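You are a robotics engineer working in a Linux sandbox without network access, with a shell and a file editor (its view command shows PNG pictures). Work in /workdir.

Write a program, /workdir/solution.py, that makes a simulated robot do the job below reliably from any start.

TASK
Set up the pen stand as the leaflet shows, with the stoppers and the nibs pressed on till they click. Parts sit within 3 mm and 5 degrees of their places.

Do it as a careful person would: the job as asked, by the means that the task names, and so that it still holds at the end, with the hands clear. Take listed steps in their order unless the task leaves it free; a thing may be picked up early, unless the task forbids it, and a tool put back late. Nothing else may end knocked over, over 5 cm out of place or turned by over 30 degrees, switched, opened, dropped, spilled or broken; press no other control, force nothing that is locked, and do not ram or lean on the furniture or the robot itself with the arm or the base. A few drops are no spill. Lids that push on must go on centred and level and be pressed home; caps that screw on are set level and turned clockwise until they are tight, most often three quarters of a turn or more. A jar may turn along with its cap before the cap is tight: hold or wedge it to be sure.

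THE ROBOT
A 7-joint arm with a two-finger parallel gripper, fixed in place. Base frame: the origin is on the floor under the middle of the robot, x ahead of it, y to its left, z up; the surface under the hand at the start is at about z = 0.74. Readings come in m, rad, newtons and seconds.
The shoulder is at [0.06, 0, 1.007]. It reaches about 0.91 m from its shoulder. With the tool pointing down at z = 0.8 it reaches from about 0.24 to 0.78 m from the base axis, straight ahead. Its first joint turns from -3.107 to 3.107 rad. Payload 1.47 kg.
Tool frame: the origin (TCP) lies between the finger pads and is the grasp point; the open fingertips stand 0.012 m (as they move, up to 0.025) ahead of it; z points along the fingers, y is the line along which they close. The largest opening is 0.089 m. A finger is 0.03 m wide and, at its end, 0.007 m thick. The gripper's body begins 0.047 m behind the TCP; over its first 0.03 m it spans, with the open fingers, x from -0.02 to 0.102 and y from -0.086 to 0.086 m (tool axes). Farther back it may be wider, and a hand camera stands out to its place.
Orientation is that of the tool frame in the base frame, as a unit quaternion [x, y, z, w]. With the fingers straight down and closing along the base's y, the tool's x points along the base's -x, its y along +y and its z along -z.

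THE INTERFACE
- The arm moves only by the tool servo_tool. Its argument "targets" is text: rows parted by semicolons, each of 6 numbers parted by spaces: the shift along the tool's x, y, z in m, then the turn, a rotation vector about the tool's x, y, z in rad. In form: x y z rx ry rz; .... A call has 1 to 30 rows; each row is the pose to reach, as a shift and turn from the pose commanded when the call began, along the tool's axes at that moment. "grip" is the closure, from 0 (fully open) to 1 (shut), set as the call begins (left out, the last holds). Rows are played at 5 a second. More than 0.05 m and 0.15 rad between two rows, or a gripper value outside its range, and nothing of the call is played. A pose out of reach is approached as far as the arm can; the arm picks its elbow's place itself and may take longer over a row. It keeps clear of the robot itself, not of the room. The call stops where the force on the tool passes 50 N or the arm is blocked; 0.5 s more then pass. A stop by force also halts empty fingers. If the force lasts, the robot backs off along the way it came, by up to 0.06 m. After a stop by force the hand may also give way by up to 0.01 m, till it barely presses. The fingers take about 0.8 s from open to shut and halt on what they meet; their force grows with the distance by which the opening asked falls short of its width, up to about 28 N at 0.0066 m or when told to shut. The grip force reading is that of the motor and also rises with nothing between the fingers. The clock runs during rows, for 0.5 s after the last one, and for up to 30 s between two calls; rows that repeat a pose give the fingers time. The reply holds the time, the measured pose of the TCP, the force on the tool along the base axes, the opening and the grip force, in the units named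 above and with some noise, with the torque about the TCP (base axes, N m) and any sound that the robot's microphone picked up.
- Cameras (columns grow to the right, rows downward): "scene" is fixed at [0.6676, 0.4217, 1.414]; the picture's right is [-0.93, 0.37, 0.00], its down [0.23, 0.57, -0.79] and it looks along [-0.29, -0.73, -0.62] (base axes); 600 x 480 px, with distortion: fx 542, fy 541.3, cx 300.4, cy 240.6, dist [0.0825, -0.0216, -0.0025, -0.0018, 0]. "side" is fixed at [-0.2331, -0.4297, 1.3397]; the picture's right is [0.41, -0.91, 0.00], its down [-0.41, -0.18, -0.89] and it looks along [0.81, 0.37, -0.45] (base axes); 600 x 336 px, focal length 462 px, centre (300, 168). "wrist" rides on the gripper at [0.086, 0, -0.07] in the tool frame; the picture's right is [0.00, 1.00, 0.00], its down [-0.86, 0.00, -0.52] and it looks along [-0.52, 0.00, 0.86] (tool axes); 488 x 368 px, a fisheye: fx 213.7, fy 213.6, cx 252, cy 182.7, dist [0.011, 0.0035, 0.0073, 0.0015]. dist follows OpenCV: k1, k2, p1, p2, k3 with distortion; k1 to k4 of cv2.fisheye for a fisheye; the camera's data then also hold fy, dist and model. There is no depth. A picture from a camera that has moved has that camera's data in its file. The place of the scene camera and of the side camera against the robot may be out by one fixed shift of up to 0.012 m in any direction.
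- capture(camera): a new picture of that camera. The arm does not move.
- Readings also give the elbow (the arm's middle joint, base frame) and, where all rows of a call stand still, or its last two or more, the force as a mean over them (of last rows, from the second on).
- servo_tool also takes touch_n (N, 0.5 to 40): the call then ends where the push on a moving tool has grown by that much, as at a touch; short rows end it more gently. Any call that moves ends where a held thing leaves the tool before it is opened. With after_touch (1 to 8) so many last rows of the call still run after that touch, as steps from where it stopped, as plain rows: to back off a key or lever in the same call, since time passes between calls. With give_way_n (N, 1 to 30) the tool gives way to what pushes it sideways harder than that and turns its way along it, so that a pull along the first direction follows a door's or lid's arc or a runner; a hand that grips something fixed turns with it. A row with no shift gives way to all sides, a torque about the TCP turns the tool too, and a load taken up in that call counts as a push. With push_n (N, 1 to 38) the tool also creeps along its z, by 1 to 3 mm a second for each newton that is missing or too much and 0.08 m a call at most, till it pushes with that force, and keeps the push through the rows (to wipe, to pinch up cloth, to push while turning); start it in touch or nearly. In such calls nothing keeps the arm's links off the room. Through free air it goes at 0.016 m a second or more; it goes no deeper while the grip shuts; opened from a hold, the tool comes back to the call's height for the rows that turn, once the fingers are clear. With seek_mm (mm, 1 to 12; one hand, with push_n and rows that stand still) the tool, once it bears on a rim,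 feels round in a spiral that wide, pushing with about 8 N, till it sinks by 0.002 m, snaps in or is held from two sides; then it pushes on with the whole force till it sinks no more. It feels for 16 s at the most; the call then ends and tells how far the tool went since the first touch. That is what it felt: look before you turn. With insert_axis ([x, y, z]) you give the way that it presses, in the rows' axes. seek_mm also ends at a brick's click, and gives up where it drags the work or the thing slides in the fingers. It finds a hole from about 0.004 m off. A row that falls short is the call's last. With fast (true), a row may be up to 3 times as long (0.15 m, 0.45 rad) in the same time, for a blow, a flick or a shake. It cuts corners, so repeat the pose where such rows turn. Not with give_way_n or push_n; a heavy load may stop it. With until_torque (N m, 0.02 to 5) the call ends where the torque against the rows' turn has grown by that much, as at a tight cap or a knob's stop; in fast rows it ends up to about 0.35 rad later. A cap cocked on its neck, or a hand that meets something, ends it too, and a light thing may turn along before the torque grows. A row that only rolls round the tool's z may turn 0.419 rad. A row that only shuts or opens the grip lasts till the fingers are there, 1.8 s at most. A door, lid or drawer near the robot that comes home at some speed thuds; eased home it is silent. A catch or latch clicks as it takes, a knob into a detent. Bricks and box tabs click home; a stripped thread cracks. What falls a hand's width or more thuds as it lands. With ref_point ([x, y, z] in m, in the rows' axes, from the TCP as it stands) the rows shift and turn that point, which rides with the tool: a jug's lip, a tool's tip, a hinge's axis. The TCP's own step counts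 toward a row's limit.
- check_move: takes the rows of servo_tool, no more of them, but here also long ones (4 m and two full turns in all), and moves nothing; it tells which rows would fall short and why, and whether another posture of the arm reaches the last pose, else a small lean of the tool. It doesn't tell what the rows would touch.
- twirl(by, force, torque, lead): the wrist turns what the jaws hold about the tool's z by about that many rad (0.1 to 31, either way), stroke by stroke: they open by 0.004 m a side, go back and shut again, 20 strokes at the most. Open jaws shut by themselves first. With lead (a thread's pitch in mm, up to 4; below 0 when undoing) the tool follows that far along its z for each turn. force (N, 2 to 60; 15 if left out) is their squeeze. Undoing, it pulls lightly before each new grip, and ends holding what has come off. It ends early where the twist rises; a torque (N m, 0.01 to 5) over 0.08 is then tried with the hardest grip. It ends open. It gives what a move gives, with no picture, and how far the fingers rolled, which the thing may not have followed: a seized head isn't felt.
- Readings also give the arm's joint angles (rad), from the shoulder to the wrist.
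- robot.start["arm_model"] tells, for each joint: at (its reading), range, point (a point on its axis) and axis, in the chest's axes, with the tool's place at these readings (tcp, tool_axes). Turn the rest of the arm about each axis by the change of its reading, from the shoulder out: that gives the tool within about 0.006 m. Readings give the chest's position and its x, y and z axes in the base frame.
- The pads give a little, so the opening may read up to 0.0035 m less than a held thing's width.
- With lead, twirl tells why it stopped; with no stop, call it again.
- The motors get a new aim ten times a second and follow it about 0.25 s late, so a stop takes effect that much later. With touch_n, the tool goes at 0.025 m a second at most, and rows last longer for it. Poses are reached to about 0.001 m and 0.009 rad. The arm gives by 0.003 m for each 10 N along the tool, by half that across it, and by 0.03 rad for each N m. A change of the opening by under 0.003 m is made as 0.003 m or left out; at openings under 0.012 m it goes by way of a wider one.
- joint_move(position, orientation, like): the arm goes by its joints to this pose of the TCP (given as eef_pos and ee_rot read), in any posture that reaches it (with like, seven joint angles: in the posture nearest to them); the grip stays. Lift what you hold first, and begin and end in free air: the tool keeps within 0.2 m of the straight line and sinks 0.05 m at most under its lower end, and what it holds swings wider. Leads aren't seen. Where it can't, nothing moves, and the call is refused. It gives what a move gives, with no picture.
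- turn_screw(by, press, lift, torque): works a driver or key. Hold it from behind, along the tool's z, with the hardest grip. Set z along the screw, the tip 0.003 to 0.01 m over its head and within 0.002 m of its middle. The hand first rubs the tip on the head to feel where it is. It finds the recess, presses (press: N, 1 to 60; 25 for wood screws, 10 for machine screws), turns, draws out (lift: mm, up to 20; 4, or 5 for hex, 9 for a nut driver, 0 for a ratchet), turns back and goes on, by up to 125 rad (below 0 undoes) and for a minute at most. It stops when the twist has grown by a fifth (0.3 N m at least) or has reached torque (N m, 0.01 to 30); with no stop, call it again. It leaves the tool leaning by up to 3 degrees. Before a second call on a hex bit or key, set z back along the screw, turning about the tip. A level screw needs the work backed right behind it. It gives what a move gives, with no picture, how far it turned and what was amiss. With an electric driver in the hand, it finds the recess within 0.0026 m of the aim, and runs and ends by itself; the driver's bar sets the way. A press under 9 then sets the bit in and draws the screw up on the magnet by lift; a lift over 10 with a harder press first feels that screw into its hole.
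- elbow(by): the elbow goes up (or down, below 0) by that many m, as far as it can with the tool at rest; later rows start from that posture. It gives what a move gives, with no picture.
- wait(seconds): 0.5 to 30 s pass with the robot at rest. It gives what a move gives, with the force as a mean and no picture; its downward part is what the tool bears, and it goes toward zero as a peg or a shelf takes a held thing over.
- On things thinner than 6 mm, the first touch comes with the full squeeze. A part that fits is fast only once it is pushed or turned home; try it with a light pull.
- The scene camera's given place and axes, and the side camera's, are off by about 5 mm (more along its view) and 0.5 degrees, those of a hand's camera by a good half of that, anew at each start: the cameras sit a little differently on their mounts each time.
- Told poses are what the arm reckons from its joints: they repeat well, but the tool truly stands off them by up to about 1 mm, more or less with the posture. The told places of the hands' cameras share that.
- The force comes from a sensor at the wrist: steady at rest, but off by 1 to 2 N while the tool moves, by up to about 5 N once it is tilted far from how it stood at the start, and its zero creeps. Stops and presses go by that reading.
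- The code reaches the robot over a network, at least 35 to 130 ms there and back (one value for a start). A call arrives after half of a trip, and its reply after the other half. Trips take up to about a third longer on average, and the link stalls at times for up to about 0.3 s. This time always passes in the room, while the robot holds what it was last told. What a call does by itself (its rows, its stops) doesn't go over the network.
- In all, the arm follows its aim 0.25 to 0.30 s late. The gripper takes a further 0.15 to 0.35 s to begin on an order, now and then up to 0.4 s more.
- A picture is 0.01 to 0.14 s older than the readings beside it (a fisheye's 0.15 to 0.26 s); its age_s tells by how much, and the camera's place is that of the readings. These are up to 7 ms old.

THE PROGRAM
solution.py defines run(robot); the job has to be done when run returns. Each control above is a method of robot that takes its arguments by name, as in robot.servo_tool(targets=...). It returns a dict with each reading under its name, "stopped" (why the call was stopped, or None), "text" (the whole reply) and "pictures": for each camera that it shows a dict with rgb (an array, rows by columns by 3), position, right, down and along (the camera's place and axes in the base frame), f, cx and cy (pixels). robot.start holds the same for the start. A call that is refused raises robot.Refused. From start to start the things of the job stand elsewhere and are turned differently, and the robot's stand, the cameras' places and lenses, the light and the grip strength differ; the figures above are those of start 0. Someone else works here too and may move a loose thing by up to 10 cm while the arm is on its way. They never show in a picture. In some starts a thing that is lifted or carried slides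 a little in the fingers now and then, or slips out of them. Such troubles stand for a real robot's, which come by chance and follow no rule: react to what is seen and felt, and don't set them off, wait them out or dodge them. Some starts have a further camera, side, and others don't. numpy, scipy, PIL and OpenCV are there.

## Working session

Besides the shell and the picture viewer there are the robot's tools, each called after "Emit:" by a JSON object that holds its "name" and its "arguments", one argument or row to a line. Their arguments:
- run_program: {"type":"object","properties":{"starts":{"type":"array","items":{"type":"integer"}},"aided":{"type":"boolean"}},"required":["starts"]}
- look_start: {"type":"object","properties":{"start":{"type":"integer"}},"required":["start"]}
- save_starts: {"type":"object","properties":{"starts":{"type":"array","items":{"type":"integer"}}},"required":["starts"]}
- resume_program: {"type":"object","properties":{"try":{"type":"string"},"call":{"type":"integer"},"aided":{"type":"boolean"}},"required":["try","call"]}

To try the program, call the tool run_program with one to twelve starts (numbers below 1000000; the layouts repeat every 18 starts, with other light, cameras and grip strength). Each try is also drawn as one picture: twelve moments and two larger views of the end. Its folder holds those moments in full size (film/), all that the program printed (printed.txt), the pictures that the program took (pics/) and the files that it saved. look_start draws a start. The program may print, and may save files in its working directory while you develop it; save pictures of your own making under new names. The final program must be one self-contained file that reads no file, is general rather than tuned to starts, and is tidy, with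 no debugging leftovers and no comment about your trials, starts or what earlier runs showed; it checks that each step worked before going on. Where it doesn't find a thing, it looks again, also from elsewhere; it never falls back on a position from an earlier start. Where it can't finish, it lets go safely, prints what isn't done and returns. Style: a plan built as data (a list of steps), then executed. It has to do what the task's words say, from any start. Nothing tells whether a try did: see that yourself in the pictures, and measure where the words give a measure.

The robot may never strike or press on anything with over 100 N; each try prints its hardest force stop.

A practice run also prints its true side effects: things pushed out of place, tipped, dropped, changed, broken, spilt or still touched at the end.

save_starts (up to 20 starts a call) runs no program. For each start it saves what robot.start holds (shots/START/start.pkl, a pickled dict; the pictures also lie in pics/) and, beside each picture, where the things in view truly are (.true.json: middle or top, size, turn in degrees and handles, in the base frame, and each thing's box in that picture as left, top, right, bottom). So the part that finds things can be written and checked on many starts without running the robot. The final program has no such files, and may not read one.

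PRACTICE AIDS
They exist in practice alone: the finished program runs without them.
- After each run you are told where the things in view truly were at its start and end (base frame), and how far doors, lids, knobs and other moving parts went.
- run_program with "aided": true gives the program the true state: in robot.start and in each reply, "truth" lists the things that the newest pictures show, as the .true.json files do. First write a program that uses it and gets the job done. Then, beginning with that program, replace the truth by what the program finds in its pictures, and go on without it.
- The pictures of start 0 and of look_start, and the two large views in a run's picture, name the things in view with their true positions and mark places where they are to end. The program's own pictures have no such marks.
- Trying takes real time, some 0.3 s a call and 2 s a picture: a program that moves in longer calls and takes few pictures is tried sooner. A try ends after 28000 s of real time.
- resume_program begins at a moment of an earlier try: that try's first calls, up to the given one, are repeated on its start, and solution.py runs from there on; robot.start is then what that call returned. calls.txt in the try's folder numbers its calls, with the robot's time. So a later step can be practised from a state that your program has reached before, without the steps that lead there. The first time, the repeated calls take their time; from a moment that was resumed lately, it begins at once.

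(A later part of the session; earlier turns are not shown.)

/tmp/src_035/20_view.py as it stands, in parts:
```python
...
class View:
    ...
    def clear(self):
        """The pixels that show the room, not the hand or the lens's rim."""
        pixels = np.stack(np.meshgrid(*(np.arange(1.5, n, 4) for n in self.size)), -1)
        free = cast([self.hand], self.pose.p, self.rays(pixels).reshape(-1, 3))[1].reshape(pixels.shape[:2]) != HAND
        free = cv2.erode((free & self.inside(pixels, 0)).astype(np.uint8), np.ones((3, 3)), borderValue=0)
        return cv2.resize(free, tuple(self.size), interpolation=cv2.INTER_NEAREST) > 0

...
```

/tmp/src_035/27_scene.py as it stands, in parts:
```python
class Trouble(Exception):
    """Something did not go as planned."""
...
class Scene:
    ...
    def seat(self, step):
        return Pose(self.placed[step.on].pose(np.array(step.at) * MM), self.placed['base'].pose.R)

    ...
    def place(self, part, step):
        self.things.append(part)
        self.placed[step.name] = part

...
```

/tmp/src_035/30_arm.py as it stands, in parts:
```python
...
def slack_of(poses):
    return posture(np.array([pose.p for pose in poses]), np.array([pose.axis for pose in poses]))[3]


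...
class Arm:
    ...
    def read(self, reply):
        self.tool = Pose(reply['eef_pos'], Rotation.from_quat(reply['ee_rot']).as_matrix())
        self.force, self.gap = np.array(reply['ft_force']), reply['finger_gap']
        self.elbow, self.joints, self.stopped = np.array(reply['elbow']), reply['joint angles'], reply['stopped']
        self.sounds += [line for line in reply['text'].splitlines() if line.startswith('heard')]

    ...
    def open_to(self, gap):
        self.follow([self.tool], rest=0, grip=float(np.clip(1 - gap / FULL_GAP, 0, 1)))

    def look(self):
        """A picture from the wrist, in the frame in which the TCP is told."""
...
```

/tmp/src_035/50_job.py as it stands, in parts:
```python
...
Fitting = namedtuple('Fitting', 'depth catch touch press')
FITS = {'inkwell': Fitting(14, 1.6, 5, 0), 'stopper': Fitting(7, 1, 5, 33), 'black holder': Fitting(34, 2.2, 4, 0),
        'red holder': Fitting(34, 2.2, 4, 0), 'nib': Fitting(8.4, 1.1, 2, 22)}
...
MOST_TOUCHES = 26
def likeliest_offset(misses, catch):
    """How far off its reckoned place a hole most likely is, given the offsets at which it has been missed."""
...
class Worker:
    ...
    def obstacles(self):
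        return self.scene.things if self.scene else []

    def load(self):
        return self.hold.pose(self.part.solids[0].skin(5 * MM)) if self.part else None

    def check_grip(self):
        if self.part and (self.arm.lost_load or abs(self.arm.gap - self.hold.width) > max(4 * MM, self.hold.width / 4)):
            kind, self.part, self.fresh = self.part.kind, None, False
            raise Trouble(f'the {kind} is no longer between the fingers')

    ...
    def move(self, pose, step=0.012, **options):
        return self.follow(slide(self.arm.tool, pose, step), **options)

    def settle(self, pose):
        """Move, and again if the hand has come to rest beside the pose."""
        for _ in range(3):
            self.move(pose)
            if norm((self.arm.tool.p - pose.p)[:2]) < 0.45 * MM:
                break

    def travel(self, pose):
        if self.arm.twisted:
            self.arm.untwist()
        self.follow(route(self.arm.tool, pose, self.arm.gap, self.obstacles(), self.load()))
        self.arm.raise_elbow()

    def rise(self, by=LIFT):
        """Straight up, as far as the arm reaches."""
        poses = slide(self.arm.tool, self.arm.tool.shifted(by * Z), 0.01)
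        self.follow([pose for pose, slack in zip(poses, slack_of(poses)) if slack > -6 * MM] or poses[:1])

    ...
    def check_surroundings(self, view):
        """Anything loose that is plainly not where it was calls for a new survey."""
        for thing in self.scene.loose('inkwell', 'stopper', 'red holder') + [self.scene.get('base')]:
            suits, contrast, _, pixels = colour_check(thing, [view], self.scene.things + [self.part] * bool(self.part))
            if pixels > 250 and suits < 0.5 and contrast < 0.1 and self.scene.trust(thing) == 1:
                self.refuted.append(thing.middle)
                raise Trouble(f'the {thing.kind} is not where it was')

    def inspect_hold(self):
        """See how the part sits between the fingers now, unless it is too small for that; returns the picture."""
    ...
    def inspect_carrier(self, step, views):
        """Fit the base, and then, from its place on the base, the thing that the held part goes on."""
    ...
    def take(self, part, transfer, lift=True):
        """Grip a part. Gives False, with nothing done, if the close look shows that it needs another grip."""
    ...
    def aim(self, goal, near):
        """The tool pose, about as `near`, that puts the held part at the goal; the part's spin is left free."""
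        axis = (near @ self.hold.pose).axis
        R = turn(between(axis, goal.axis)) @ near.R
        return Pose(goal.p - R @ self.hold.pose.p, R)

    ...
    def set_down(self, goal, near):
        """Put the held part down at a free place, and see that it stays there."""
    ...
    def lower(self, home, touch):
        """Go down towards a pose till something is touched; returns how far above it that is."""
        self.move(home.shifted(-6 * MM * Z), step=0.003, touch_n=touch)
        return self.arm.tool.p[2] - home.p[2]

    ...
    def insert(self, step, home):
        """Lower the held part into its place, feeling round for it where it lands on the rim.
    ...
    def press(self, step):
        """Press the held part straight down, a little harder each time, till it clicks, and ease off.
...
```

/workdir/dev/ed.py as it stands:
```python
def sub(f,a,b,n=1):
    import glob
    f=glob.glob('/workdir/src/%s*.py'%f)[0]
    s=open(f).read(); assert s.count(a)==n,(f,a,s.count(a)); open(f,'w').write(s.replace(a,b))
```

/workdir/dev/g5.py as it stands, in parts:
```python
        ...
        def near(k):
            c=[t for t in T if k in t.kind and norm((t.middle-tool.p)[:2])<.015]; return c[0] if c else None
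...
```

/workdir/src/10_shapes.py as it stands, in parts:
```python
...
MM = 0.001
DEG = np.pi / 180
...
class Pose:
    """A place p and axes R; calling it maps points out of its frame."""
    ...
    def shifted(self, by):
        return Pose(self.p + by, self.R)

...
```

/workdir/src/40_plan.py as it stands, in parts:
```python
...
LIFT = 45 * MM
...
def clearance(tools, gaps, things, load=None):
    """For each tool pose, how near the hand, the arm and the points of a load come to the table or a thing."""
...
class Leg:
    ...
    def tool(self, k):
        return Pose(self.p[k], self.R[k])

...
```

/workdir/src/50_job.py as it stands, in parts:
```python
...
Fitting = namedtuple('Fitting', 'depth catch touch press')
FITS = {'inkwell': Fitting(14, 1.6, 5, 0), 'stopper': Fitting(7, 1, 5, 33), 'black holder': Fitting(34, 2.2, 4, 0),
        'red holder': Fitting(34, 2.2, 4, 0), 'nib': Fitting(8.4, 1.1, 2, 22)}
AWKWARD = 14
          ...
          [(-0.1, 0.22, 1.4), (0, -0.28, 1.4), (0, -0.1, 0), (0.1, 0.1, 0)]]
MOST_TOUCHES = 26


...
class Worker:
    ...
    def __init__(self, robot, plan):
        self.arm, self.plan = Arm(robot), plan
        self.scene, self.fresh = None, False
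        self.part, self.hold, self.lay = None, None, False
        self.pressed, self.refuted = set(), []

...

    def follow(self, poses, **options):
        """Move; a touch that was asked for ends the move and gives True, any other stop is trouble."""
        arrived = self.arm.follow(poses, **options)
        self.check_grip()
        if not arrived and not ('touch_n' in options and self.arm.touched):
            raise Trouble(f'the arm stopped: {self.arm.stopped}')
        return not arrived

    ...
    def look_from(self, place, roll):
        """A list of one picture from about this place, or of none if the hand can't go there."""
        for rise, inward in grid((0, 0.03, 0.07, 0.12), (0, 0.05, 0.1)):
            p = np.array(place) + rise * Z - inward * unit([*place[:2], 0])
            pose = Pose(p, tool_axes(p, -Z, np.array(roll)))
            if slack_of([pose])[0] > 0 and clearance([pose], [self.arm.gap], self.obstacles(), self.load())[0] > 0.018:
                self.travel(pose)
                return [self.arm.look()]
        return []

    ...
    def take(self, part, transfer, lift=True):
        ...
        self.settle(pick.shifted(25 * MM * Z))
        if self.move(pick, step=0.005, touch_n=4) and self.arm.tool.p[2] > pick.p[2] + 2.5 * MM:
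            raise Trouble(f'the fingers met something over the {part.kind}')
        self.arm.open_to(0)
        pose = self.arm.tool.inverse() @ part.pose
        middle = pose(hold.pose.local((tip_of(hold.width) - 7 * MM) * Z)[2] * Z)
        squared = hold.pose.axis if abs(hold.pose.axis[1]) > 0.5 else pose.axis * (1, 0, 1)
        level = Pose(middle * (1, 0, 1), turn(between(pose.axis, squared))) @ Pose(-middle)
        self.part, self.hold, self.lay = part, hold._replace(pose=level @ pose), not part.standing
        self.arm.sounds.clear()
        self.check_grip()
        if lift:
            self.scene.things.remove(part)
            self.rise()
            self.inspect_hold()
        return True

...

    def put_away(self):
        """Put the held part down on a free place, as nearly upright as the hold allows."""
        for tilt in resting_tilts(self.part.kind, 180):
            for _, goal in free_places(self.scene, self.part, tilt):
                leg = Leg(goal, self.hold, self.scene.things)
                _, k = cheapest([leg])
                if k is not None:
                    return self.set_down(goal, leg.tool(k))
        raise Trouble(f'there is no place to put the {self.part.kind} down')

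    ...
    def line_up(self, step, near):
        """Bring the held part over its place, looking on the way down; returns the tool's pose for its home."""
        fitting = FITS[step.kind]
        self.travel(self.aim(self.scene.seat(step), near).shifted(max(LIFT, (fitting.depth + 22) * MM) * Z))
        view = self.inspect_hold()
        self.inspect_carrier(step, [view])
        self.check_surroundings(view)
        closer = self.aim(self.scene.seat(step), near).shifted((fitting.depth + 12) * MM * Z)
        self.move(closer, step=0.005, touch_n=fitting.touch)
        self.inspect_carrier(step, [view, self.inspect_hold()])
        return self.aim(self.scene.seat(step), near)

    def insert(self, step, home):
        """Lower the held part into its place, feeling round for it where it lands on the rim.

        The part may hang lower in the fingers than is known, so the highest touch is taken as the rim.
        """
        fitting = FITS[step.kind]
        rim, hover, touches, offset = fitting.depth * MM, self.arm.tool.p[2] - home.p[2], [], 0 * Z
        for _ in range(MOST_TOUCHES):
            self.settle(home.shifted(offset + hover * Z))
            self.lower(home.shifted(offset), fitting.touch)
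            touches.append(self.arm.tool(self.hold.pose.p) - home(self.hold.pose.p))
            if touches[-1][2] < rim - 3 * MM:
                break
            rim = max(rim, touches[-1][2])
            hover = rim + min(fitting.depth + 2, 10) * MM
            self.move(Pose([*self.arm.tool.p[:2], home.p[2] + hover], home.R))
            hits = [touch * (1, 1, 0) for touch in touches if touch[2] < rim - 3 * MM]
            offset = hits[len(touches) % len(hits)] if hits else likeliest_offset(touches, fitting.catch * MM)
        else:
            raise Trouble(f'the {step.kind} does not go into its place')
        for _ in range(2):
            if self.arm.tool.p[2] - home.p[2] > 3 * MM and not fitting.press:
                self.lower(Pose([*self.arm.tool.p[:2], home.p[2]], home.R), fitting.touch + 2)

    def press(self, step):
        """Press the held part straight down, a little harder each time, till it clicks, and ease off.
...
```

View /tmp/p.png

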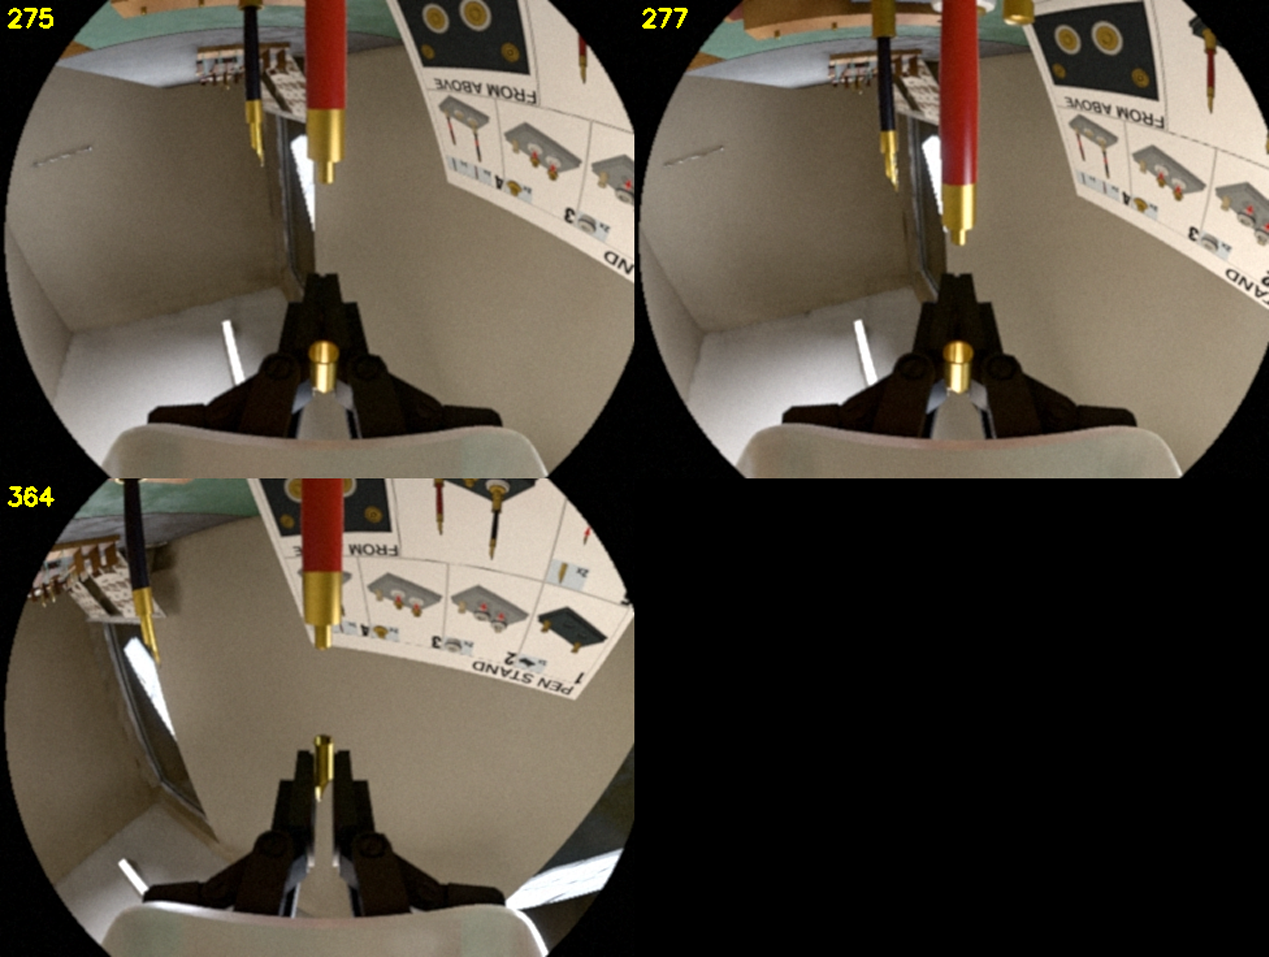

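```bash
cd /workdir && sed -n '712,741p' runs/036_start289/trace.txt | grep -v "refit\|colour" | cut -c1-200; grep -h "^ *#.*grip=1 " runs/03[46]*/trace.txt | grep -o "gap[0-9.]*" | sort | uniq -c | sort -k2.4n | awk '{printf "%s:%s ", $2, $1}'
```

```text
  confirm 0.57 
  > check_surroundings  cpu460
  #267 t478 r3  (461.2 57.2 790.7) lean0 j(-0.1 0.0 0.5 -0.5) F(-0.2 -0.6 -0.1) gap20.4 gf0  
  #268 t479 r2  (460.9 58.0 790.6) lean0 j(-0.1 0.0 0.5 -0.6) F(-0.1 -0.3 0.1) gap20.4 gf0  
  #269 t481 r6 touch_n=4 (460.1 58.0 766.2) lean0 j(-0.1 0.1 0.5 -0.6) F(0.0 -0.2 0.1) gap20.4 gf0  
  #270 t482 r1 grip=1 (460.1 58.0 766.2) lean0 j(-0.1 0.1 0.5 -0.6) F(0.0 -0.2 0.0) gap8.1 gf28  
  #271 t484 r6  (459.8 58.0 810.9) lean0 j(-0.1 0.0 0.6 -0.6) F(0.0 -0.3 -0.1) gap8.1 gf28  
  > inspect_hold  cpu465
   #272 capture
   hold (17.2 -0.0 22.5) (-1.000 0.000 -0.005) nib@(458.3 57.1 788.5) t89.9 h-141 [err(-1.7 -0.9 -1.5) t90 y-52]
  = True
  hold (17.2 -0.0 22.5) (-1.000 0.000 -0.005) nib@(458.3 57.1 788.5) t89.9 h-141 [err(-1.7 -0.9 -1.5) t90 y-52]
gap0.0:1 gap14.3:1 gap14.5:1 gap28.5:1 gap28.8:1 gap28.9:1 gap40.4:1 gap40.9:1 gap41.5:1 gap41.8:1 gap41.9:1 gap8.3:1 gap11.9:2 gap14.9:2 gap40.3:2 gap41.0:2 gap41.7:2 gap42.1:2 gap8.2:2 gap41.3:3 gap12.4:4 gap40.7:4 gap40.8:4 gap12.0:5 gap14.4:5 gap40.5:5 gap7.9:5 gap41.6:6 gap42.0:6 gap12.5:9 gap41.2:9 gap12.3:10 gap8.0:10 gap14.7:14 gap8.1:14 gap14.8:16 
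```

```bash
cd /workdir && cp -r src /tmp/src_pre39 && cat > /tmp/e.py <<'EOF'
import sys; sys.path.insert(0,'dev')
from ed import sub
sub('50', """'stopper': Fitting(7, 1, 5, 33), 'black""", """'stopper': Fitting(7, 1, 5, 30), 'black""")
sub('50', """Fitting(8.4, 1.1, 2, 22)}""", """Fitting(8.4, 1.1, 2, 25)}""")
sub('50', """MOST_TOUCHES = 26
""", """MOST_TOUCHES, MOST_PRESSES = 26, 3
""")
sub('50', """        self.part, self.hold, self.lay = None, None, False
""", """        self.part, self.hold, self.lay, self.doubted = None, None, False, False
""")
sub('50', """    def follow(self, poses, **options):
        \"\"\"Move; a touch""", """    def hold_is_known(self):
        return not self.doubted and abs(self.arm.gap - self.hold.width) < 2.5 * MM

    def has_room(self, pose, room):
        return slack_of([pose])[0] > 0 and clearance([pose], [self.arm.gap], self.obstacles(), self.load())[0] > room

    def follow(self, poses, **options):
        \"\"\"Move; a touch""")
sub('50', """            if slack_of([pose])[0] > 0 and clearance([pose], [self.arm.gap], self.obstacles(), self.load())[0] > 0.018:
""", """            if self.has_room(pose, 18 * MM):
""")
sub('50', """        self.part, self.hold, self.lay = part, hold._replace(pose=level @ pose), not part.standing
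        self.arm.sounds.clear()
        self.check_grip()
        if lift:
""", """        self.part, self.hold = part, hold._replace(pose=level @ pose)
        self.lay, self.doubted = not part.standing, False
        self.arm.sounds.clear()
        self.check_grip()
        self.hold = self.hold._replace(width=self.arm.gap)
        if lift:
""")
sub('50', """    def put_away(self):
""", """    def relay(self, part, transfer):
        \"\"\"Move a part to a free place.\"\"\"
        if self.take(part, transfer):
            self.set_down(transfer.goal, transfer.place)

    def shove(self, part, start, end):
        \"\"\"Push a part along with the shut fingertips.\"\"\"
        self.arm.open_to(0)
        self.travel(start.shifted(LIFT * Z))
        self.refuted.append(part.middle)
        self.settle(start.shifted(15 * MM * Z))
        if self.move(start, step=0.004, touch_n=3):
            if self.arm.tool.p[2] > start.p[2] + 2.5 * MM:
                raise Trouble(f'the fingers met something beside the {part.kind}')
            end = end.shifted((self.arm.tool.p[2] - start.p[2] + 1.5 * MM) * Z)
            self.move(self.arm.tool.shifted(1.5 * MM * Z))
        self.move(end, step=0.004, touch_n=4)
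        self.rise()
        self.fresh = False

    def put_away(self):
""")
sub('50', """        \"\"\"Bring the held part over its place, looking on the way down; returns the tool's pose for its home.\"\"\"
        fitting = FITS[step.kind]
        self.travel(self.aim(self.scene.seat(step), near).shifted(max(LIFT, (fitting.depth + 22) * MM) * Z))
        view = self.inspect_hold()
        self.inspect_carrier(step, [view])
        self.check_surroundings(view)
        closer = self.aim(self.scene.seat(step), near).shifted((fitting.depth + 12) * MM * Z)
        self.move(closer, step=0.005, touch_n=fitting.touch)
        self.inspect_carrier(step, [view, self.inspect_hold()])
        return self.aim(self.scene.seat(step), near)
""", """        \"\"\"Bring the held part close over its place, looking on the way; returns the tool's pose for its home.

        A hand that leans far over judges distance poorly, so it also looks from both sides.
        \"\"\"
        fitting, views = FITS[step.kind], [self.inspect_hold()]
        above = (fitting.depth + 12) * MM * Z
        for aside in (-0.03, 0.03, 0) if near.tilt < 125 * DEG else ():
            pose = self.aim(self.scene.seat(step), near).shifted(above + aside * near.R[:, 1])
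            if self.has_room(pose, 5 * MM):
                self.move(pose, step=0.005, touch_n=fitting.touch)
                views.append(self.arm.look())
        self.inspect_carrier(step, views)
        self.check_surroundings(views[0])
        self.move(self.aim(self.scene.seat(step), near).shifted(above), step=0.005, touch_n=fitting.touch)
        self.inspect_carrier(step, views + [self.inspect_hold()])
        return self.aim(self.scene.seat(step), near)
""")
sub('50', """        The part may hang lower in the fingers than is known, so the highest touch is taken as the rim.
        \"\"\"
        fitting = FITS[step.kind]
        rim, hover, touches, offset = fitting.depth * MM, self.arm.tool.p[2] - home.p[2], [], 0 * Z
        for _ in range(MOST_TOUCHES):
            self.settle(home.shifted(offset + hover * Z))
            self.lower(home.shifted(offset), fitting.touch)
            touches.append(self.arm.tool(self.hold.pose.p) - home(self.hold.pose.p))
            if touches[-1][2] < rim - 3 * MM:
                break
            rim = max(rim, touches[-1][2])
            hover = rim + min(fitting.depth + 2, 10) * MM
            self.move(Pose([*self.arm.tool.p[:2], home.p[2] + hover], home.R))
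            hits = [touch * (1, 1, 0) for touch in touches if touch[2] < rim - 3 * MM]
            offset = hits[len(touches) % len(hits)] if hits else likeliest_offset(touches, fitting.catch * MM)
        else:
            raise Trouble(f'the {step.kind} does not go into its place')
        for _ in range(2):
            if self.arm.tool.p[2] - home.p[2] > 3 * MM and not fitting.press:
                self.lower(Pose([*self.arm.tool.p[:2], home.p[2]], home.R), fitting.touch + 2)
""", """        The part may hang lower in the fingers than is known, so the highest touch is taken as the rim.
        A nib sinks as deep beside its peg as on it, so it is on only once it has clicked.
        \"\"\"
        fitting, touches, presses = FITS[step.kind], [], 0
        rim, hover, offset = fitting.depth * MM, self.arm.tool.p[2] - home.p[2], 0 * Z
        while len(touches) < MOST_TOUCHES and presses < MOST_PRESSES and self.hold_is_known():
            self.settle(home.shifted(offset + hover * Z))
            self.lower(home.shifted(offset), fitting.touch)
            touches.append(self.arm.tool(self.hold.pose.p) - home(self.hold.pose.p))
            if touches[-1][2] < rim - 3 * MM:
                if step.kind != 'nib' or self.press(step) and self.arm.heard_click:
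                    return
                touches[-1][2], presses = np.inf, presses + 1
            else:
                rim = max(rim, touches[-1][2])
            hover = rim + min(fitting.depth + 2, 10) * MM
            self.move(Pose([*self.arm.tool.p[:2], home.p[2] + hover], home.R))
            hits = [touch * (1, 1, 0) for touch in touches if touch[2] < rim - 3 * MM]
            offset = hits[len(touches) % len(hits)] if hits else likeliest_offset(touches, fitting.catch * MM)
        self.doubted = True
        raise Trouble(f'the {step.kind} does not go into its place')
""")
EOF
python3 /tmp/e.py; cat dev/ed.py
```

```text
def sub(f,a,b,n=1):
    import glob
    f=glob.glob('/workdir/src/%s*.py'%f)[0]
    s=open(f).read(); assert s.count(a)==n,(f,a,s.count(a)); open(f,'w').write(s.replace(a,b))
```

```bash
cd /workdir && cat > /tmp/clicks.py <<'EOF'
import glob,re,collections
C=collections.Counter(); odd=[]
for f in sorted(glob.glob('runs/0[123]*/trace.txt')):
    L=open(f).read().splitlines()
    for i,l in enumerate(L):
        m=re.match(r'( *)> press (\w+ \w+)',l)
        if not m: continue
        d=len(m[1]); j=i+1
        while j<len(L) and len(L[j])-len(L[j].lstrip())>d: j+=1
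        blk=L[i:j]; heard=any('snap' in x or 'click' in x for x in blk)
        C[m[2].split()[1],heard]+=1
        if not heard and 'nib' in m[2]: odd.append((f,i+1,[re.search(r'F\((.*?)\)',x)[1].split()[2] for x in blk if 'F(' in x], blk[-1][-40:]))
print(C)
for o in odd: print(o)
EOF
python3 /tmp/clicks.py
```

```text
Counter({('stopper', True): 237, ('nib', True): 189, ('stopper', False): 24, ('nib', False): 6})
('runs/018_start45/trace.txt', 520, ['4.0', '5.8', '8.3', '10.3', '12.4', '14.9', '17.1', '19.7', '21.9', '23.7', '18.2', '12.8', '7.1', '5.0', '3.8'], '.6 1.2 1.4) F(0.2 0.2 3.8) gap8.1 gf26  ')
('runs/019_start55/trace.txt', 604, ['3.4', '5.8', '8.3', '10.3', '12.6', '15.2', '17.0', '16.9', '18.8', '20.3', '21.4', '24.5', '18.6', '12.8', '7.4', '4.3', '2.5'], '   = True')
('runs/030_start220/trace.txt', 849, ['4.2', '6.9', '9.2', '11.8', '14.3', '17.0', '17.8', '17.4', '17.5', '16.2', '10.9', '6.1', '3.2'], '   = False')
('runs/032_start240/trace.txt', 1171, ['3.1', '5.7', '8.2', '9.3', '11.6', '13.8', '16.4', '18.5', '21.0', '23.7', '17.4', '11.7', '6.7', '3.2', '1.5'], '   = True')
('runs/032_start243/trace.txt', 1770, ['2.6', '4.3', '6.6', '7.8', '10.4', '12.2', '14.4', '16.1', '16.0', '18.0', '20.7', '22.1', '16.9', '11.7', '6.0', '3.4', '1.5'], '   = True')
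('runs/038_start287/trace.txt', 1295, ['3.8', '5.4', '7.4', '9.3', '11.1', '12.7', '14.8', '16.4', '17.2', '18.8', '21.0', '22.3', '24.0', '20.8', '16.7', '12.2', '7.1', '6.2', '3.0'], '  = True')
```

```bash
cd /workdir && for a in "018_start45 520" "019_start55 604" "030_start220 849" "032_start240 1171" "032_start243 1770"; do set -- $a; echo "== $1"; sed -n "$(($2-7)),$(($2+50))p" runs/$1/trace.txt | grep -vE "capture|refit|colour|r2  \(" | cut -c1-160 | head -16; done
```

```text
== 018_start45
   #229 t330 r7 touch_n=2 (717.7 70.9 930.3) lean24 j(-0.2 0.5 1.3 1.4) F(0.5 0.1 1.2) gap8.1 gf27 stopped in row 4: the force on the tool changed by as much as
   #232 t333 r8 touch_n=2 (714.1 71.0 930.2) lean24 j(-0.2 0.5 1.3 1.4) F(0.1 0.4 1.2) gap8.1 gf27 stopped in row 5: the force on the tool changed by as much as
   #235 t338 r7 touch_n=2 (718.3 75.9 921.9) lean24 j(-0.1 0.5 1.2 1.4) F(0.4 0.3 1.2) gap8.1 gf27 stopped in row 7: the force on the tool changed by as much as
  > press left nib cpu309
  > release  cpu324
   #251 t354 r1 grip=0.775 (717.3 75.1 919.5) lean24 j(-0.1 0.6 1.2 1.4) F(0.8 -0.2 0.6) gap20.5 gf0  ['heard: thud']
   #252 t356 r6  (717.4 75.2 964.6) lean24 j(-0.1 0.5 1.3 1.5) F(0.4 0.0 0.7) gap20.5 gf0  
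   = nib@(717.9 84.6 909.7) t0.3 h100 [err(1.9 7.6 -22.3) t16 y101]
  > check_seated left nib nib@(717.9 84.6 909.7) t0.3 h100 [err(1.9 7.6 -22.3) t16 y101] cpu326
   confirm 0.20 
   !  the left nib is not seen in its place
  !  the left nib is not seen in its place
 !  the left nib is not seen in its place
> recover  cpu327
 #254 t358 r6  (717.5 75.5 1009.9) lean24 j(-0.1 0.5 1.5 1.5) F(0.3 -0.1 0.7) gap20.5 gf0  
> survey  cpu327
== 019_start55
   #241 t361 r10 touch_n=2 (632.9 219.3 931.8) lean0 j(0.3 -0.2 1.2 -0.3) F(0.4 -0.1 0.4) gap8.0 gf28 stopped in row 6: the force on the tool changed by as much
   #246 t367 r10 touch_n=2 (633.9 220.8 923.1) lean0 j(0.3 -0.2 1.2 -0.3) F(0.1 0.0 0.2) gap8.0 gf28 stopped in row 9: the force on the tool changed by as much 
  > press right nib cpu368
   = True
  > inspect_carrier right nib  cpu395
   confirm 0.73 
  > release  cpu395
   #265 t386 r1 grip=0.775 (633.2 219.7 917.1) lean0 j(0.3 -0.2 1.2 -0.3) F(0.0 0.0 -0.1) gap19.8 gf0  
   #266 t387 r6  (633.3 219.8 962.6) lean0 j(0.3 -0.1 1.3 -0.3) F(0.0 -0.2 -0.2) gap19.8 gf0  
   = nib@(633.4 220.4 909.4) t0.5 h90 [err(-2.6 -2.6 -2.6) t13 y89]
  > check_seated right nib nib@(633.4 220.4 909.4) t0.5 h90 [err(-2.6 -2.6 -2.6) t13 y89] cpu398
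   confirm 0.38 
> advance right nib cpu399
 > take nib@(635.8 219.4 913.3) t0.2 h89 [err(6.8 131.4 0.3) t0 y114] T(cost 0.4 pick (635.9 219.3 939.6)t180 place (635.9 219.3 939.6)t180 goal (635.7 219.4 89
  #268 t388 r1 grip=0.78 (633.4 219.6 962.4) lean0 j(0.3 -0.1 1.3 -0.3) F(0.0 -0.2 -0.3) gap19.8 gf0  
  #269 t392 r12  (636.3 219.6 984.6) lean1 j(0.2 -0.1 1.4 0.4) F(0.2 0.1 -0.1) gap20.5 gf0  
== 030_start220
   #313 t561 r12 touch_n=2 (610.7 144.3 934.0) lean29 j(0.1 0.5 1.1 -1.8) F(0.1 0.3 0.8) gap8.0 gf28 stopped in row 5: the force on the tool changed by as much 
   #317 t566 r12 touch_n=2 (612.2 145.9 925.2) lean30 j(0.1 0.6 1.0 -1.8) F(0.5 0.3 0.5) gap8.0 gf28 stopped in row 9: the force on the tool changed by as much 
  > press right nib cpu626
   = False
  > release  cpu638
   #331 t580 r1 grip=0.775 (610.6 146.0 914.8) lean30 j(0.1 0.6 1.0 -1.8) F(0.1 0.6 -0.2) gap20.3 gf0  ['heard: thud']
   #332 t582 r6  (610.9 145.9 960.7) lean29 j(0.1 0.5 1.1 -1.7) F(-0.1 0.2 -0.3) gap20.3 gf0  
   = nib@(611.1 165.7 912.3) t0.5 h91 [err(0.1 1.7 -13.7) t14 y-43]
  > check_seated right nib nib@(611.1 165.7 912.3) t0.5 h91 [err(0.1 1.7 -13.7) t14 y-43] cpu640
   confirm 0.40 
> advance right nib cpu641
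 > take nib@(610.6 165.3 913.4) t0.8 h91 [err(-2.4 130.3 0.4) t0 y90] T(cost 0.5 pick (610.4 165.7 939.6)t179 place (610.4 165.7 939.6)t179 goal (610.8 165.1 89
  #334 t583 r1 grip=0.78 (610.9 146.0 960.5) lean30 j(0.1 0.5 1.1 -1.7) F(-0.2 0.2 -0.3) gap20.3 gf0  
  #335 t589 r28  (610.7 165.5 984.2) lean1 j(-0.1 0.0 1.3 0.3) F(0.1 0.5 0.1) gap20.3 gf0  
  confirm 0.02 
  !  the nib is not where it was
== 032_start240
   > inspect_carrier left nib  cpu898
    confirm 0.87 e0.90 black holder@(693.9 -108.5 838.4) t0.2 h-144 [err(-0.1 0.5 0.4) t0 y168]
   = (691.5 -87.3 912.9)t144
  > insert left nib (691.5 -87.3 912.9)t144 cpu899
   #421 t885 r10 touch_n=2 (691.4 -86.7 911.6) lean36 j(-0.4 -0.4 1.0 1.7) F(-0.6 0.1 -0.5) gap8.1 gf28 stopped in row 10: the force on the tool changed by as m
  > press left nib cpu903
   = True
  > release  cpu921
   #437 t902 r1 grip=0.843 (690.4 -87.0 910.0) lean36 j(-0.4 -0.4 1.0 1.7) F(-0.9 0.2 -1.2) gap14.4 gf0  
   #438 t904 r6  (690.4 -86.9 954.8) lean36 j(-0.4 -0.4 1.1 1.7) F(-0.8 0.1 -1.1) gap14.4 gf0  
   = nib@(692.7 -108.5 911.7) t0.4 h-144 [err(-1.3 -0.5 -24.3) t2 y21]
  > check_seated left nib nib@(692.7 -108.5 911.7) t0.4 h-144 [err(-1.3 -0.5 -24.3) t2 y21] cpu923
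   confirm 0.52 
> advance left nib cpu924
 > take nib@(694.5 -108.3 913.5) t0.8 h-144 [err(0.5 0.7 -0.5) t0 y26] T(cost 0.5 pick (694.5 -107.9 939.8)t179 place (694.5 -107.9 939.8)t179 goal (694.5 -108.
  #440 t906 r1 grip=0.78 (690.4 -86.8 954.6) lean36 j(-0.4 -0.4 1.1 1.7) F(-0.9 0.1 -1.1) gap19.2 gf0  
== 032_start243
    hold (-1.0 0.0 28.9) (0.109 -0.000 -0.994) nib@(717.7 81.6 933.2) t0.2 h-179 [err(0.7 -3.4 -0.8) t10 y131]
   > inspect_carrier left nib  cpu1488
    confirm 0.42 e0.49 black holder@(717.7 82.5 838.2) t0.2 h-179 [err(-2.3 10.5 -22.8) t10 y93]
   = (717.0 84.4 923.2)t174
  > insert left nib (717.0 84.4 923.2)t174 cpu1489
   #608 t1400 r10 touch_n=2 (717.5 84.4 920.8) lean6 j(-0.4 0.2 1.3 1.4) F(-0.4 0.4 -0.5) gap8.0 gf28 stopped in row 10: the force on the tool changed by as muc
  > press left nib cpu1492
   = True
  > release  cpu1509
   #626 t1419 r1 grip=0.843 (716.2 83.7 914.7) lean6 j(-0.4 0.2 1.2 1.4) F(-0.5 0.0 -1.1) gap13.9 gf0  
   #627 t1420 r6  (716.4 82.9 959.6) lean6 j(-0.4 0.2 1.4 1.4) F(-0.5 0.0 -1.2) gap13.9 gf0  
   = nib@(717.1 81.8 907.1) t0.3 h-180 [err(0.1 -3.2 -26.9) t10 y131]
  > check_seated left nib nib@(717.1 81.8 907.1) t0.3 h-180 [err(0.1 -3.2 -26.9) t10 y131] cpu1511
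   confirm 0.00 
   !  the left nib is not seen in its place
  !  the left nib is not seen in its place
```

```bash
cd /workdir && sed -n '1168,1235p' runs/032_start240/trace.txt | grep -vE "capture|refit|colour" | cut -c1-150; grep -n "> take nib" runs/032_start240/trace.txt | cut -c1-220
```

```text
   #419 t881 r2  (691.4 -87.8 933.0) lean36 j(-0.4 -0.4 1.1 1.7) F(-0.5 0.1 -0.7) gap8.1 gf28  
   #420 t882 r2  (691.7 -87.4 933.2) lean36 j(-0.4 -0.4 1.1 1.7) F(-0.5 0.5 -0.8) gap8.1 gf28  
   #421 t885 r10 touch_n=2 (691.4 -86.7 911.6) lean36 j(-0.4 -0.4 1.0 1.7) F(-0.6 0.1 -0.5) gap8.1 gf28 stopped in row 10: the force on the tool chang
  > press left nib cpu903
   #422 t886 r2  (692.3 -86.5 911.5) lean36 j(-0.4 -0.4 1.0 1.7) F(-0.4 0.0 3.1) gap8.1 gf28  
   #423 t887 r2  (692.2 -86.4 911.3) lean36 j(-0.4 -0.4 1.0 1.7) F(-0.5 0.3 5.7) gap8.1 gf28  
   #424 t888 r2  (691.8 -86.9 911.1) lean36 j(-0.4 -0.4 1.0 1.7) F(-0.6 0.4 8.2) gap8.1 gf28  
   #425 t889 r2  (691.3 -86.7 911.0) lean36 j(-0.4 -0.4 1.0 1.7) F(-0.7 -0.1 9.3) gap8.1 gf28  
   #426 t890 r2  (691.9 -86.5 910.8) lean36 j(-0.4 -0.4 1.0 1.7) F(-0.4 0.4 11.6) gap8.1 gf28  
   #427 t891 r2  (692.4 -86.3 911.0) lean36 j(-0.4 -0.4 1.0 1.7) F(-0.8 0.3 13.8) gap8.1 gf28  
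   #428 t892 r2  (692.1 -86.9 910.8) lean36 j(-0.4 -0.4 1.0 1.7) F(-0.8 0.6 16.4) gap8.1 gf28  
   #429 t893 r2  (691.8 -86.7 910.7) lean36 j(-0.4 -0.4 1.0 1.7) F(-0.6 0.9 18.5) gap8.1 gf28  
   #430 t894 r2  (691.9 -87.2 910.8) lean36 j(-0.4 -0.4 1.0 1.7) F(-0.9 0.5 21.0) gap8.1 gf28  
   #431 t896 r2  (691.2 -86.1 910.7) lean36 j(-0.4 -0.4 1.0 1.7) F(-1.0 0.5 23.7) gap8.1 gf28  
   #432 t896 r2  (690.8 -87.0 910.8) lean35 j(-0.4 -0.4 1.1 1.7) F(0.0 0.7 17.4) gap8.1 gf28  
   #433 t898 r2  (690.3 -86.3 910.9) lean35 j(-0.4 -0.4 1.0 1.7) F(-0.7 0.5 11.7) gap8.1 gf28  
   #434 t899 r2  (690.0 -86.4 910.9) lean35 j(-0.4 -0.4 1.0 1.7) F(-0.2 0.6 6.7) gap8.1 gf28  
   #435 t900 r2  (690.4 -87.1 911.1) lean36 j(-0.4 -0.4 1.0 1.7) F(-0.4 0.3 3.2) gap8.1 gf28  
   #436 t901 r2  (690.4 -87.1 911.3) lean36 j(-0.4 -0.4 1.0 1.7) F(-0.4 0.4 1.5) gap8.1 gf28  
   = True
  > release  cpu921
   #437 t902 r1 grip=0.843 (690.4 -87.0 910.0) lean36 j(-0.4 -0.4 1.0 1.7) F(-0.9 0.2 -1.2) gap14.4 gf0  
   #438 t904 r6  (690.4 -86.9 954.8) lean36 j(-0.4 -0.4 1.1 1.7) F(-0.8 0.1 -1.1) gap14.4 gf0  
   = nib@(692.7 -108.5 911.7) t0.4 h-144 [err(-1.3 -0.5 -24.3) t2 y21]
  > check_seated left nib nib@(692.7 -108.5 911.7) t0.4 h-144 [err(-1.3 -0.5 -24.3) t2 y21] cpu923
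   confirm 0.52 
> advance left nib cpu924
 > take nib@(694.5 -108.3 913.5) t0.8 h-144 [err(0.5 0.7 -0.5) t0 y26] T(cost 0.5 pick (694.5 -107.9 939.8)t179 place (694.5 -107.9 939.8)t179 goal (6
  #440 t906 r1 grip=0.78 (690.4 -86.8 954.6) lean36 j(-0.4 -0.4 1.1 1.7) F(-0.9 0.1 -1.1) gap19.2 gf0  
  #441 t910 r19  (695.2 -108.6 985.4) lean1 j(-0.2 0.1 1.4 0.7) F(-1.0 0.2 -1.1) gap19.2 gf0  
  confirm 0.37 
  > check_surroundings  cpu928
  #443 t912 r3  (693.5 -107.9 964.8) lean1 j(-0.2 0.1 1.3 0.7) F(-0.9 0.1 -1.1) gap19.2 gf0  
  #444 t913 r2  (694.0 -108.5 964.7) lean1 j(-0.2 0.1 1.4 0.7) F(-0.9 -0.2 -0.6) gap19.2 gf0  
  #445 t915 r6 touch_n=4 (694.2 -107.8 939.8) lean1 j(-0.2 0.1 1.3 0.7) F(-0.9 0.1 -0.8) gap19.2 gf0  
  #446 t916 r1 grip=1 (694.1 -107.9 939.5) lean1 j(-0.2 0.1 1.3 0.7) F(-0.8 -0.1 -0.7) gap7.8 gf28  
  = True
  hold (-0.1 0.0 45.0) (0.006 -0.000 -1.000) nib@(694.0 -108.5 913.5) t0.7 h-144 [err(0.0 0.5 -0.5) t0 y26]
 > press left nib cpu931
  #447 t917 r2  (694.6 -108.0 939.3) lean1 j(-0.2 0.1 1.3 0.7) F(-0.8 0.1 2.8) gap7.8 gf28  
  #448 t918 r2  (694.3 -107.6 939.4) lean1 j(-0.2 0.1 1.3 0.7) F(-0.6 0.0 5.1) gap7.8 gf28  
  #449 t919 r2  (694.7 -108.3 939.1) lean1 j(-0.2 0.1 1.3 0.7) F(-0.6 0.0 6.0) gap7.8 gf28  
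  #450 t920 r2  (694.0 -107.8 939.2) lean1 j(-0.2 0.1 1.3 0.7) F(-0.5 0.2 7.8) gap7.8 gf28  
  #451 t921 r2  (695.4 -108.1 938.9) lean1 j(-0.2 0.1 1.3 0.7) F(-1.0 0.0 9.6) gap7.8 gf28  
  #452 t922 r2  (694.1 -107.8 937.4) lean1 j(-0.2 0.1 1.3 0.7) F(-0.9 -0.2 11.2) gap6.3 gf28  
  #453 t923 r2  (694.4 -108.3 937.1) lean2 j(-0.2 0.1 1.3 0.7) F(-0.5 0.1 13.1) gap6.3 gf27  
  #454 t924 r2  (694.7 -107.9 936.9) lean1 j(-0.2 0.1 1.3 0.7) F(0.0 -0.6 14.2) gap6.3 gf27  
  #455 t926 r2  (694.1 -107.4 936.8) lean1 j(-0.2 0.1 1.3 0.7) F(-0.4 -0.4 16.7) gap6.3 gf27  
  #456 t926 r2  (694.2 -108.2 936.4) lean1 j(-0.2 0.1 1.3 0.7) F(-0.3 0.2 18.4) gap6.3 gf27  ['heard: snap']
  #457 t928 r2  (693.7 -107.2 936.5) lean1 j(-0.2 0.1 1.3 0.7) F(0.3 0.1 13.3) gap6.3 gf27  
  #458 t929 r2  (693.7 -107.8 936.7) lean1 j(-0.2 0.1 1.3 0.7) F(0.0 -0.2 8.0) gap6.3 gf27  
  #459 t930 r2  (693.0 -108.0 936.7) lean1 j(-0.2 0.1 1.3 0.7) F(0.0 -0.4 3.4) gap6.3 gf27  
  #460 t931 r2  (693.9 -107.7 936.8) lean1 j(-0.2 0.1 1.3 0.7) F(-0.3 0.0 2.6) gap6.3 gf27  
  #461 t932 r2  (693.7 -108.0 936.9) lean1 j(-0.2 0.1 1.3 0.7) F(-0.3 -0.1 1.6) gap6.3 gf27  
  = True
 > release  cpu948
  #462 t933 r1 grip=0.78 (693.0 -108.6 935.1) lean1 j(-0.2 0.1 1.3 0.7) F(-0.8 -0.4 -0.8) gap20.0 gf0  
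  #463 t935 r6  (692.4 -108.5 980.1) lean1 j(-0.2 0.1 1.4 0.7) F(-0.9 -0.3 -1.2) gap20.0 gf0  
  = nib@(693.7 -108.6 910.9) t1.0 h-144 [err(-0.3 0.4 -3.1) t0 y26]
 > check_seated left nib nib@(693.7 -108.6 910.9) t1.0 h-144 [err(-0.3 0.4 -3.1) t0 y26] cpu950
855: > take nib@(455.2 -164.7 799.0) t0.0 h-133 [err(0.2 -0.7 0.0) t0 y-133] T(cost 2.5 pick (455.2 -164.7 809.3)t180 place (693.8 -109.0 923.8)t180 goal (693.8 -109.0 894.5)t0 w8.0) True cpu567
928: > take nib@(418.5 -130.3 799.0) t0.0 h-133 [err(-0.5 -0.3 0.0) t0 y-133] T(cost 3.1 pick (406.2 -126.2 809.3)t180 place (682.6 -102.8 923.7)t180 goal (694.0 -109.0 894.4)t0 w8.0) True cpu665
1002: > take nib@(440.1 -149.5 783.8) t90.0 h118 [err(0.1 -1.5 -0.2) t90 y-150] T(cost 25.3 pick (441.0 -151.3 805.8)t180 place (684.9 -128.9 911.5)t90 goal (693.7 -108.8 894.5)t0 w8.0) True cpu786
1104: > take nib@(420.6 -157.5 783.8) t90.0 h85 [err(-1.4 -0.5 -0.2) t90 y171] T(cost 20.9 pick (410.2 -157.2 801.7)t121 place (676.3 -119.5 912.8)t144 goal (693.9 -108.8 894.5)t0 w8.0) True cpu868
1198: > take nib@(694.5 -108.3 913.5) t0.8 h-144 [err(0.5 0.7 -0.5) t0 y26] T(cost 0.5 pick (694.5 -107.9 939.8)t179 place (694.5 -107.9 939.8)t179 goal (694.5 -108.6 894.5)t1 w7.6) False cpu925
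1285: > take nib@(593.7 -186.3 914.5) t18.2 h-142 [err(-100.3 -77.3 1.5) t0 y-13] T(cost 5.1 pick (591.8 -185.6 925.1)t180 place (585.8 -182.9 922.9)t162 goal (590.9 -184.6 894.4)t0 w8.0) True cpu1003
1342: > take nib@(370.1 -222.7 743.8) t90.0 h88 [err(-0.9 -0.7 -0.2) t90 y174] T(cost 25.5 pick (370.1 -224.7 765.8)t180 place (583.9 -205.0 911.7)t90 goal (591.0 -184.2 894.6)t0 w8.0) True cpu1064
1436: > take nib@(589.8 -185.3 913.6) t0.1 h76 [err(-1.2 -1.3 -0.4) t0 y137] T(cost 0.3 pick (589.8 -185.3 939.8)t180 place (589.8 -185.3 939.8)t180 goal (589.8 -185.2 894.6)t0 w7.6) False cpu1113
```

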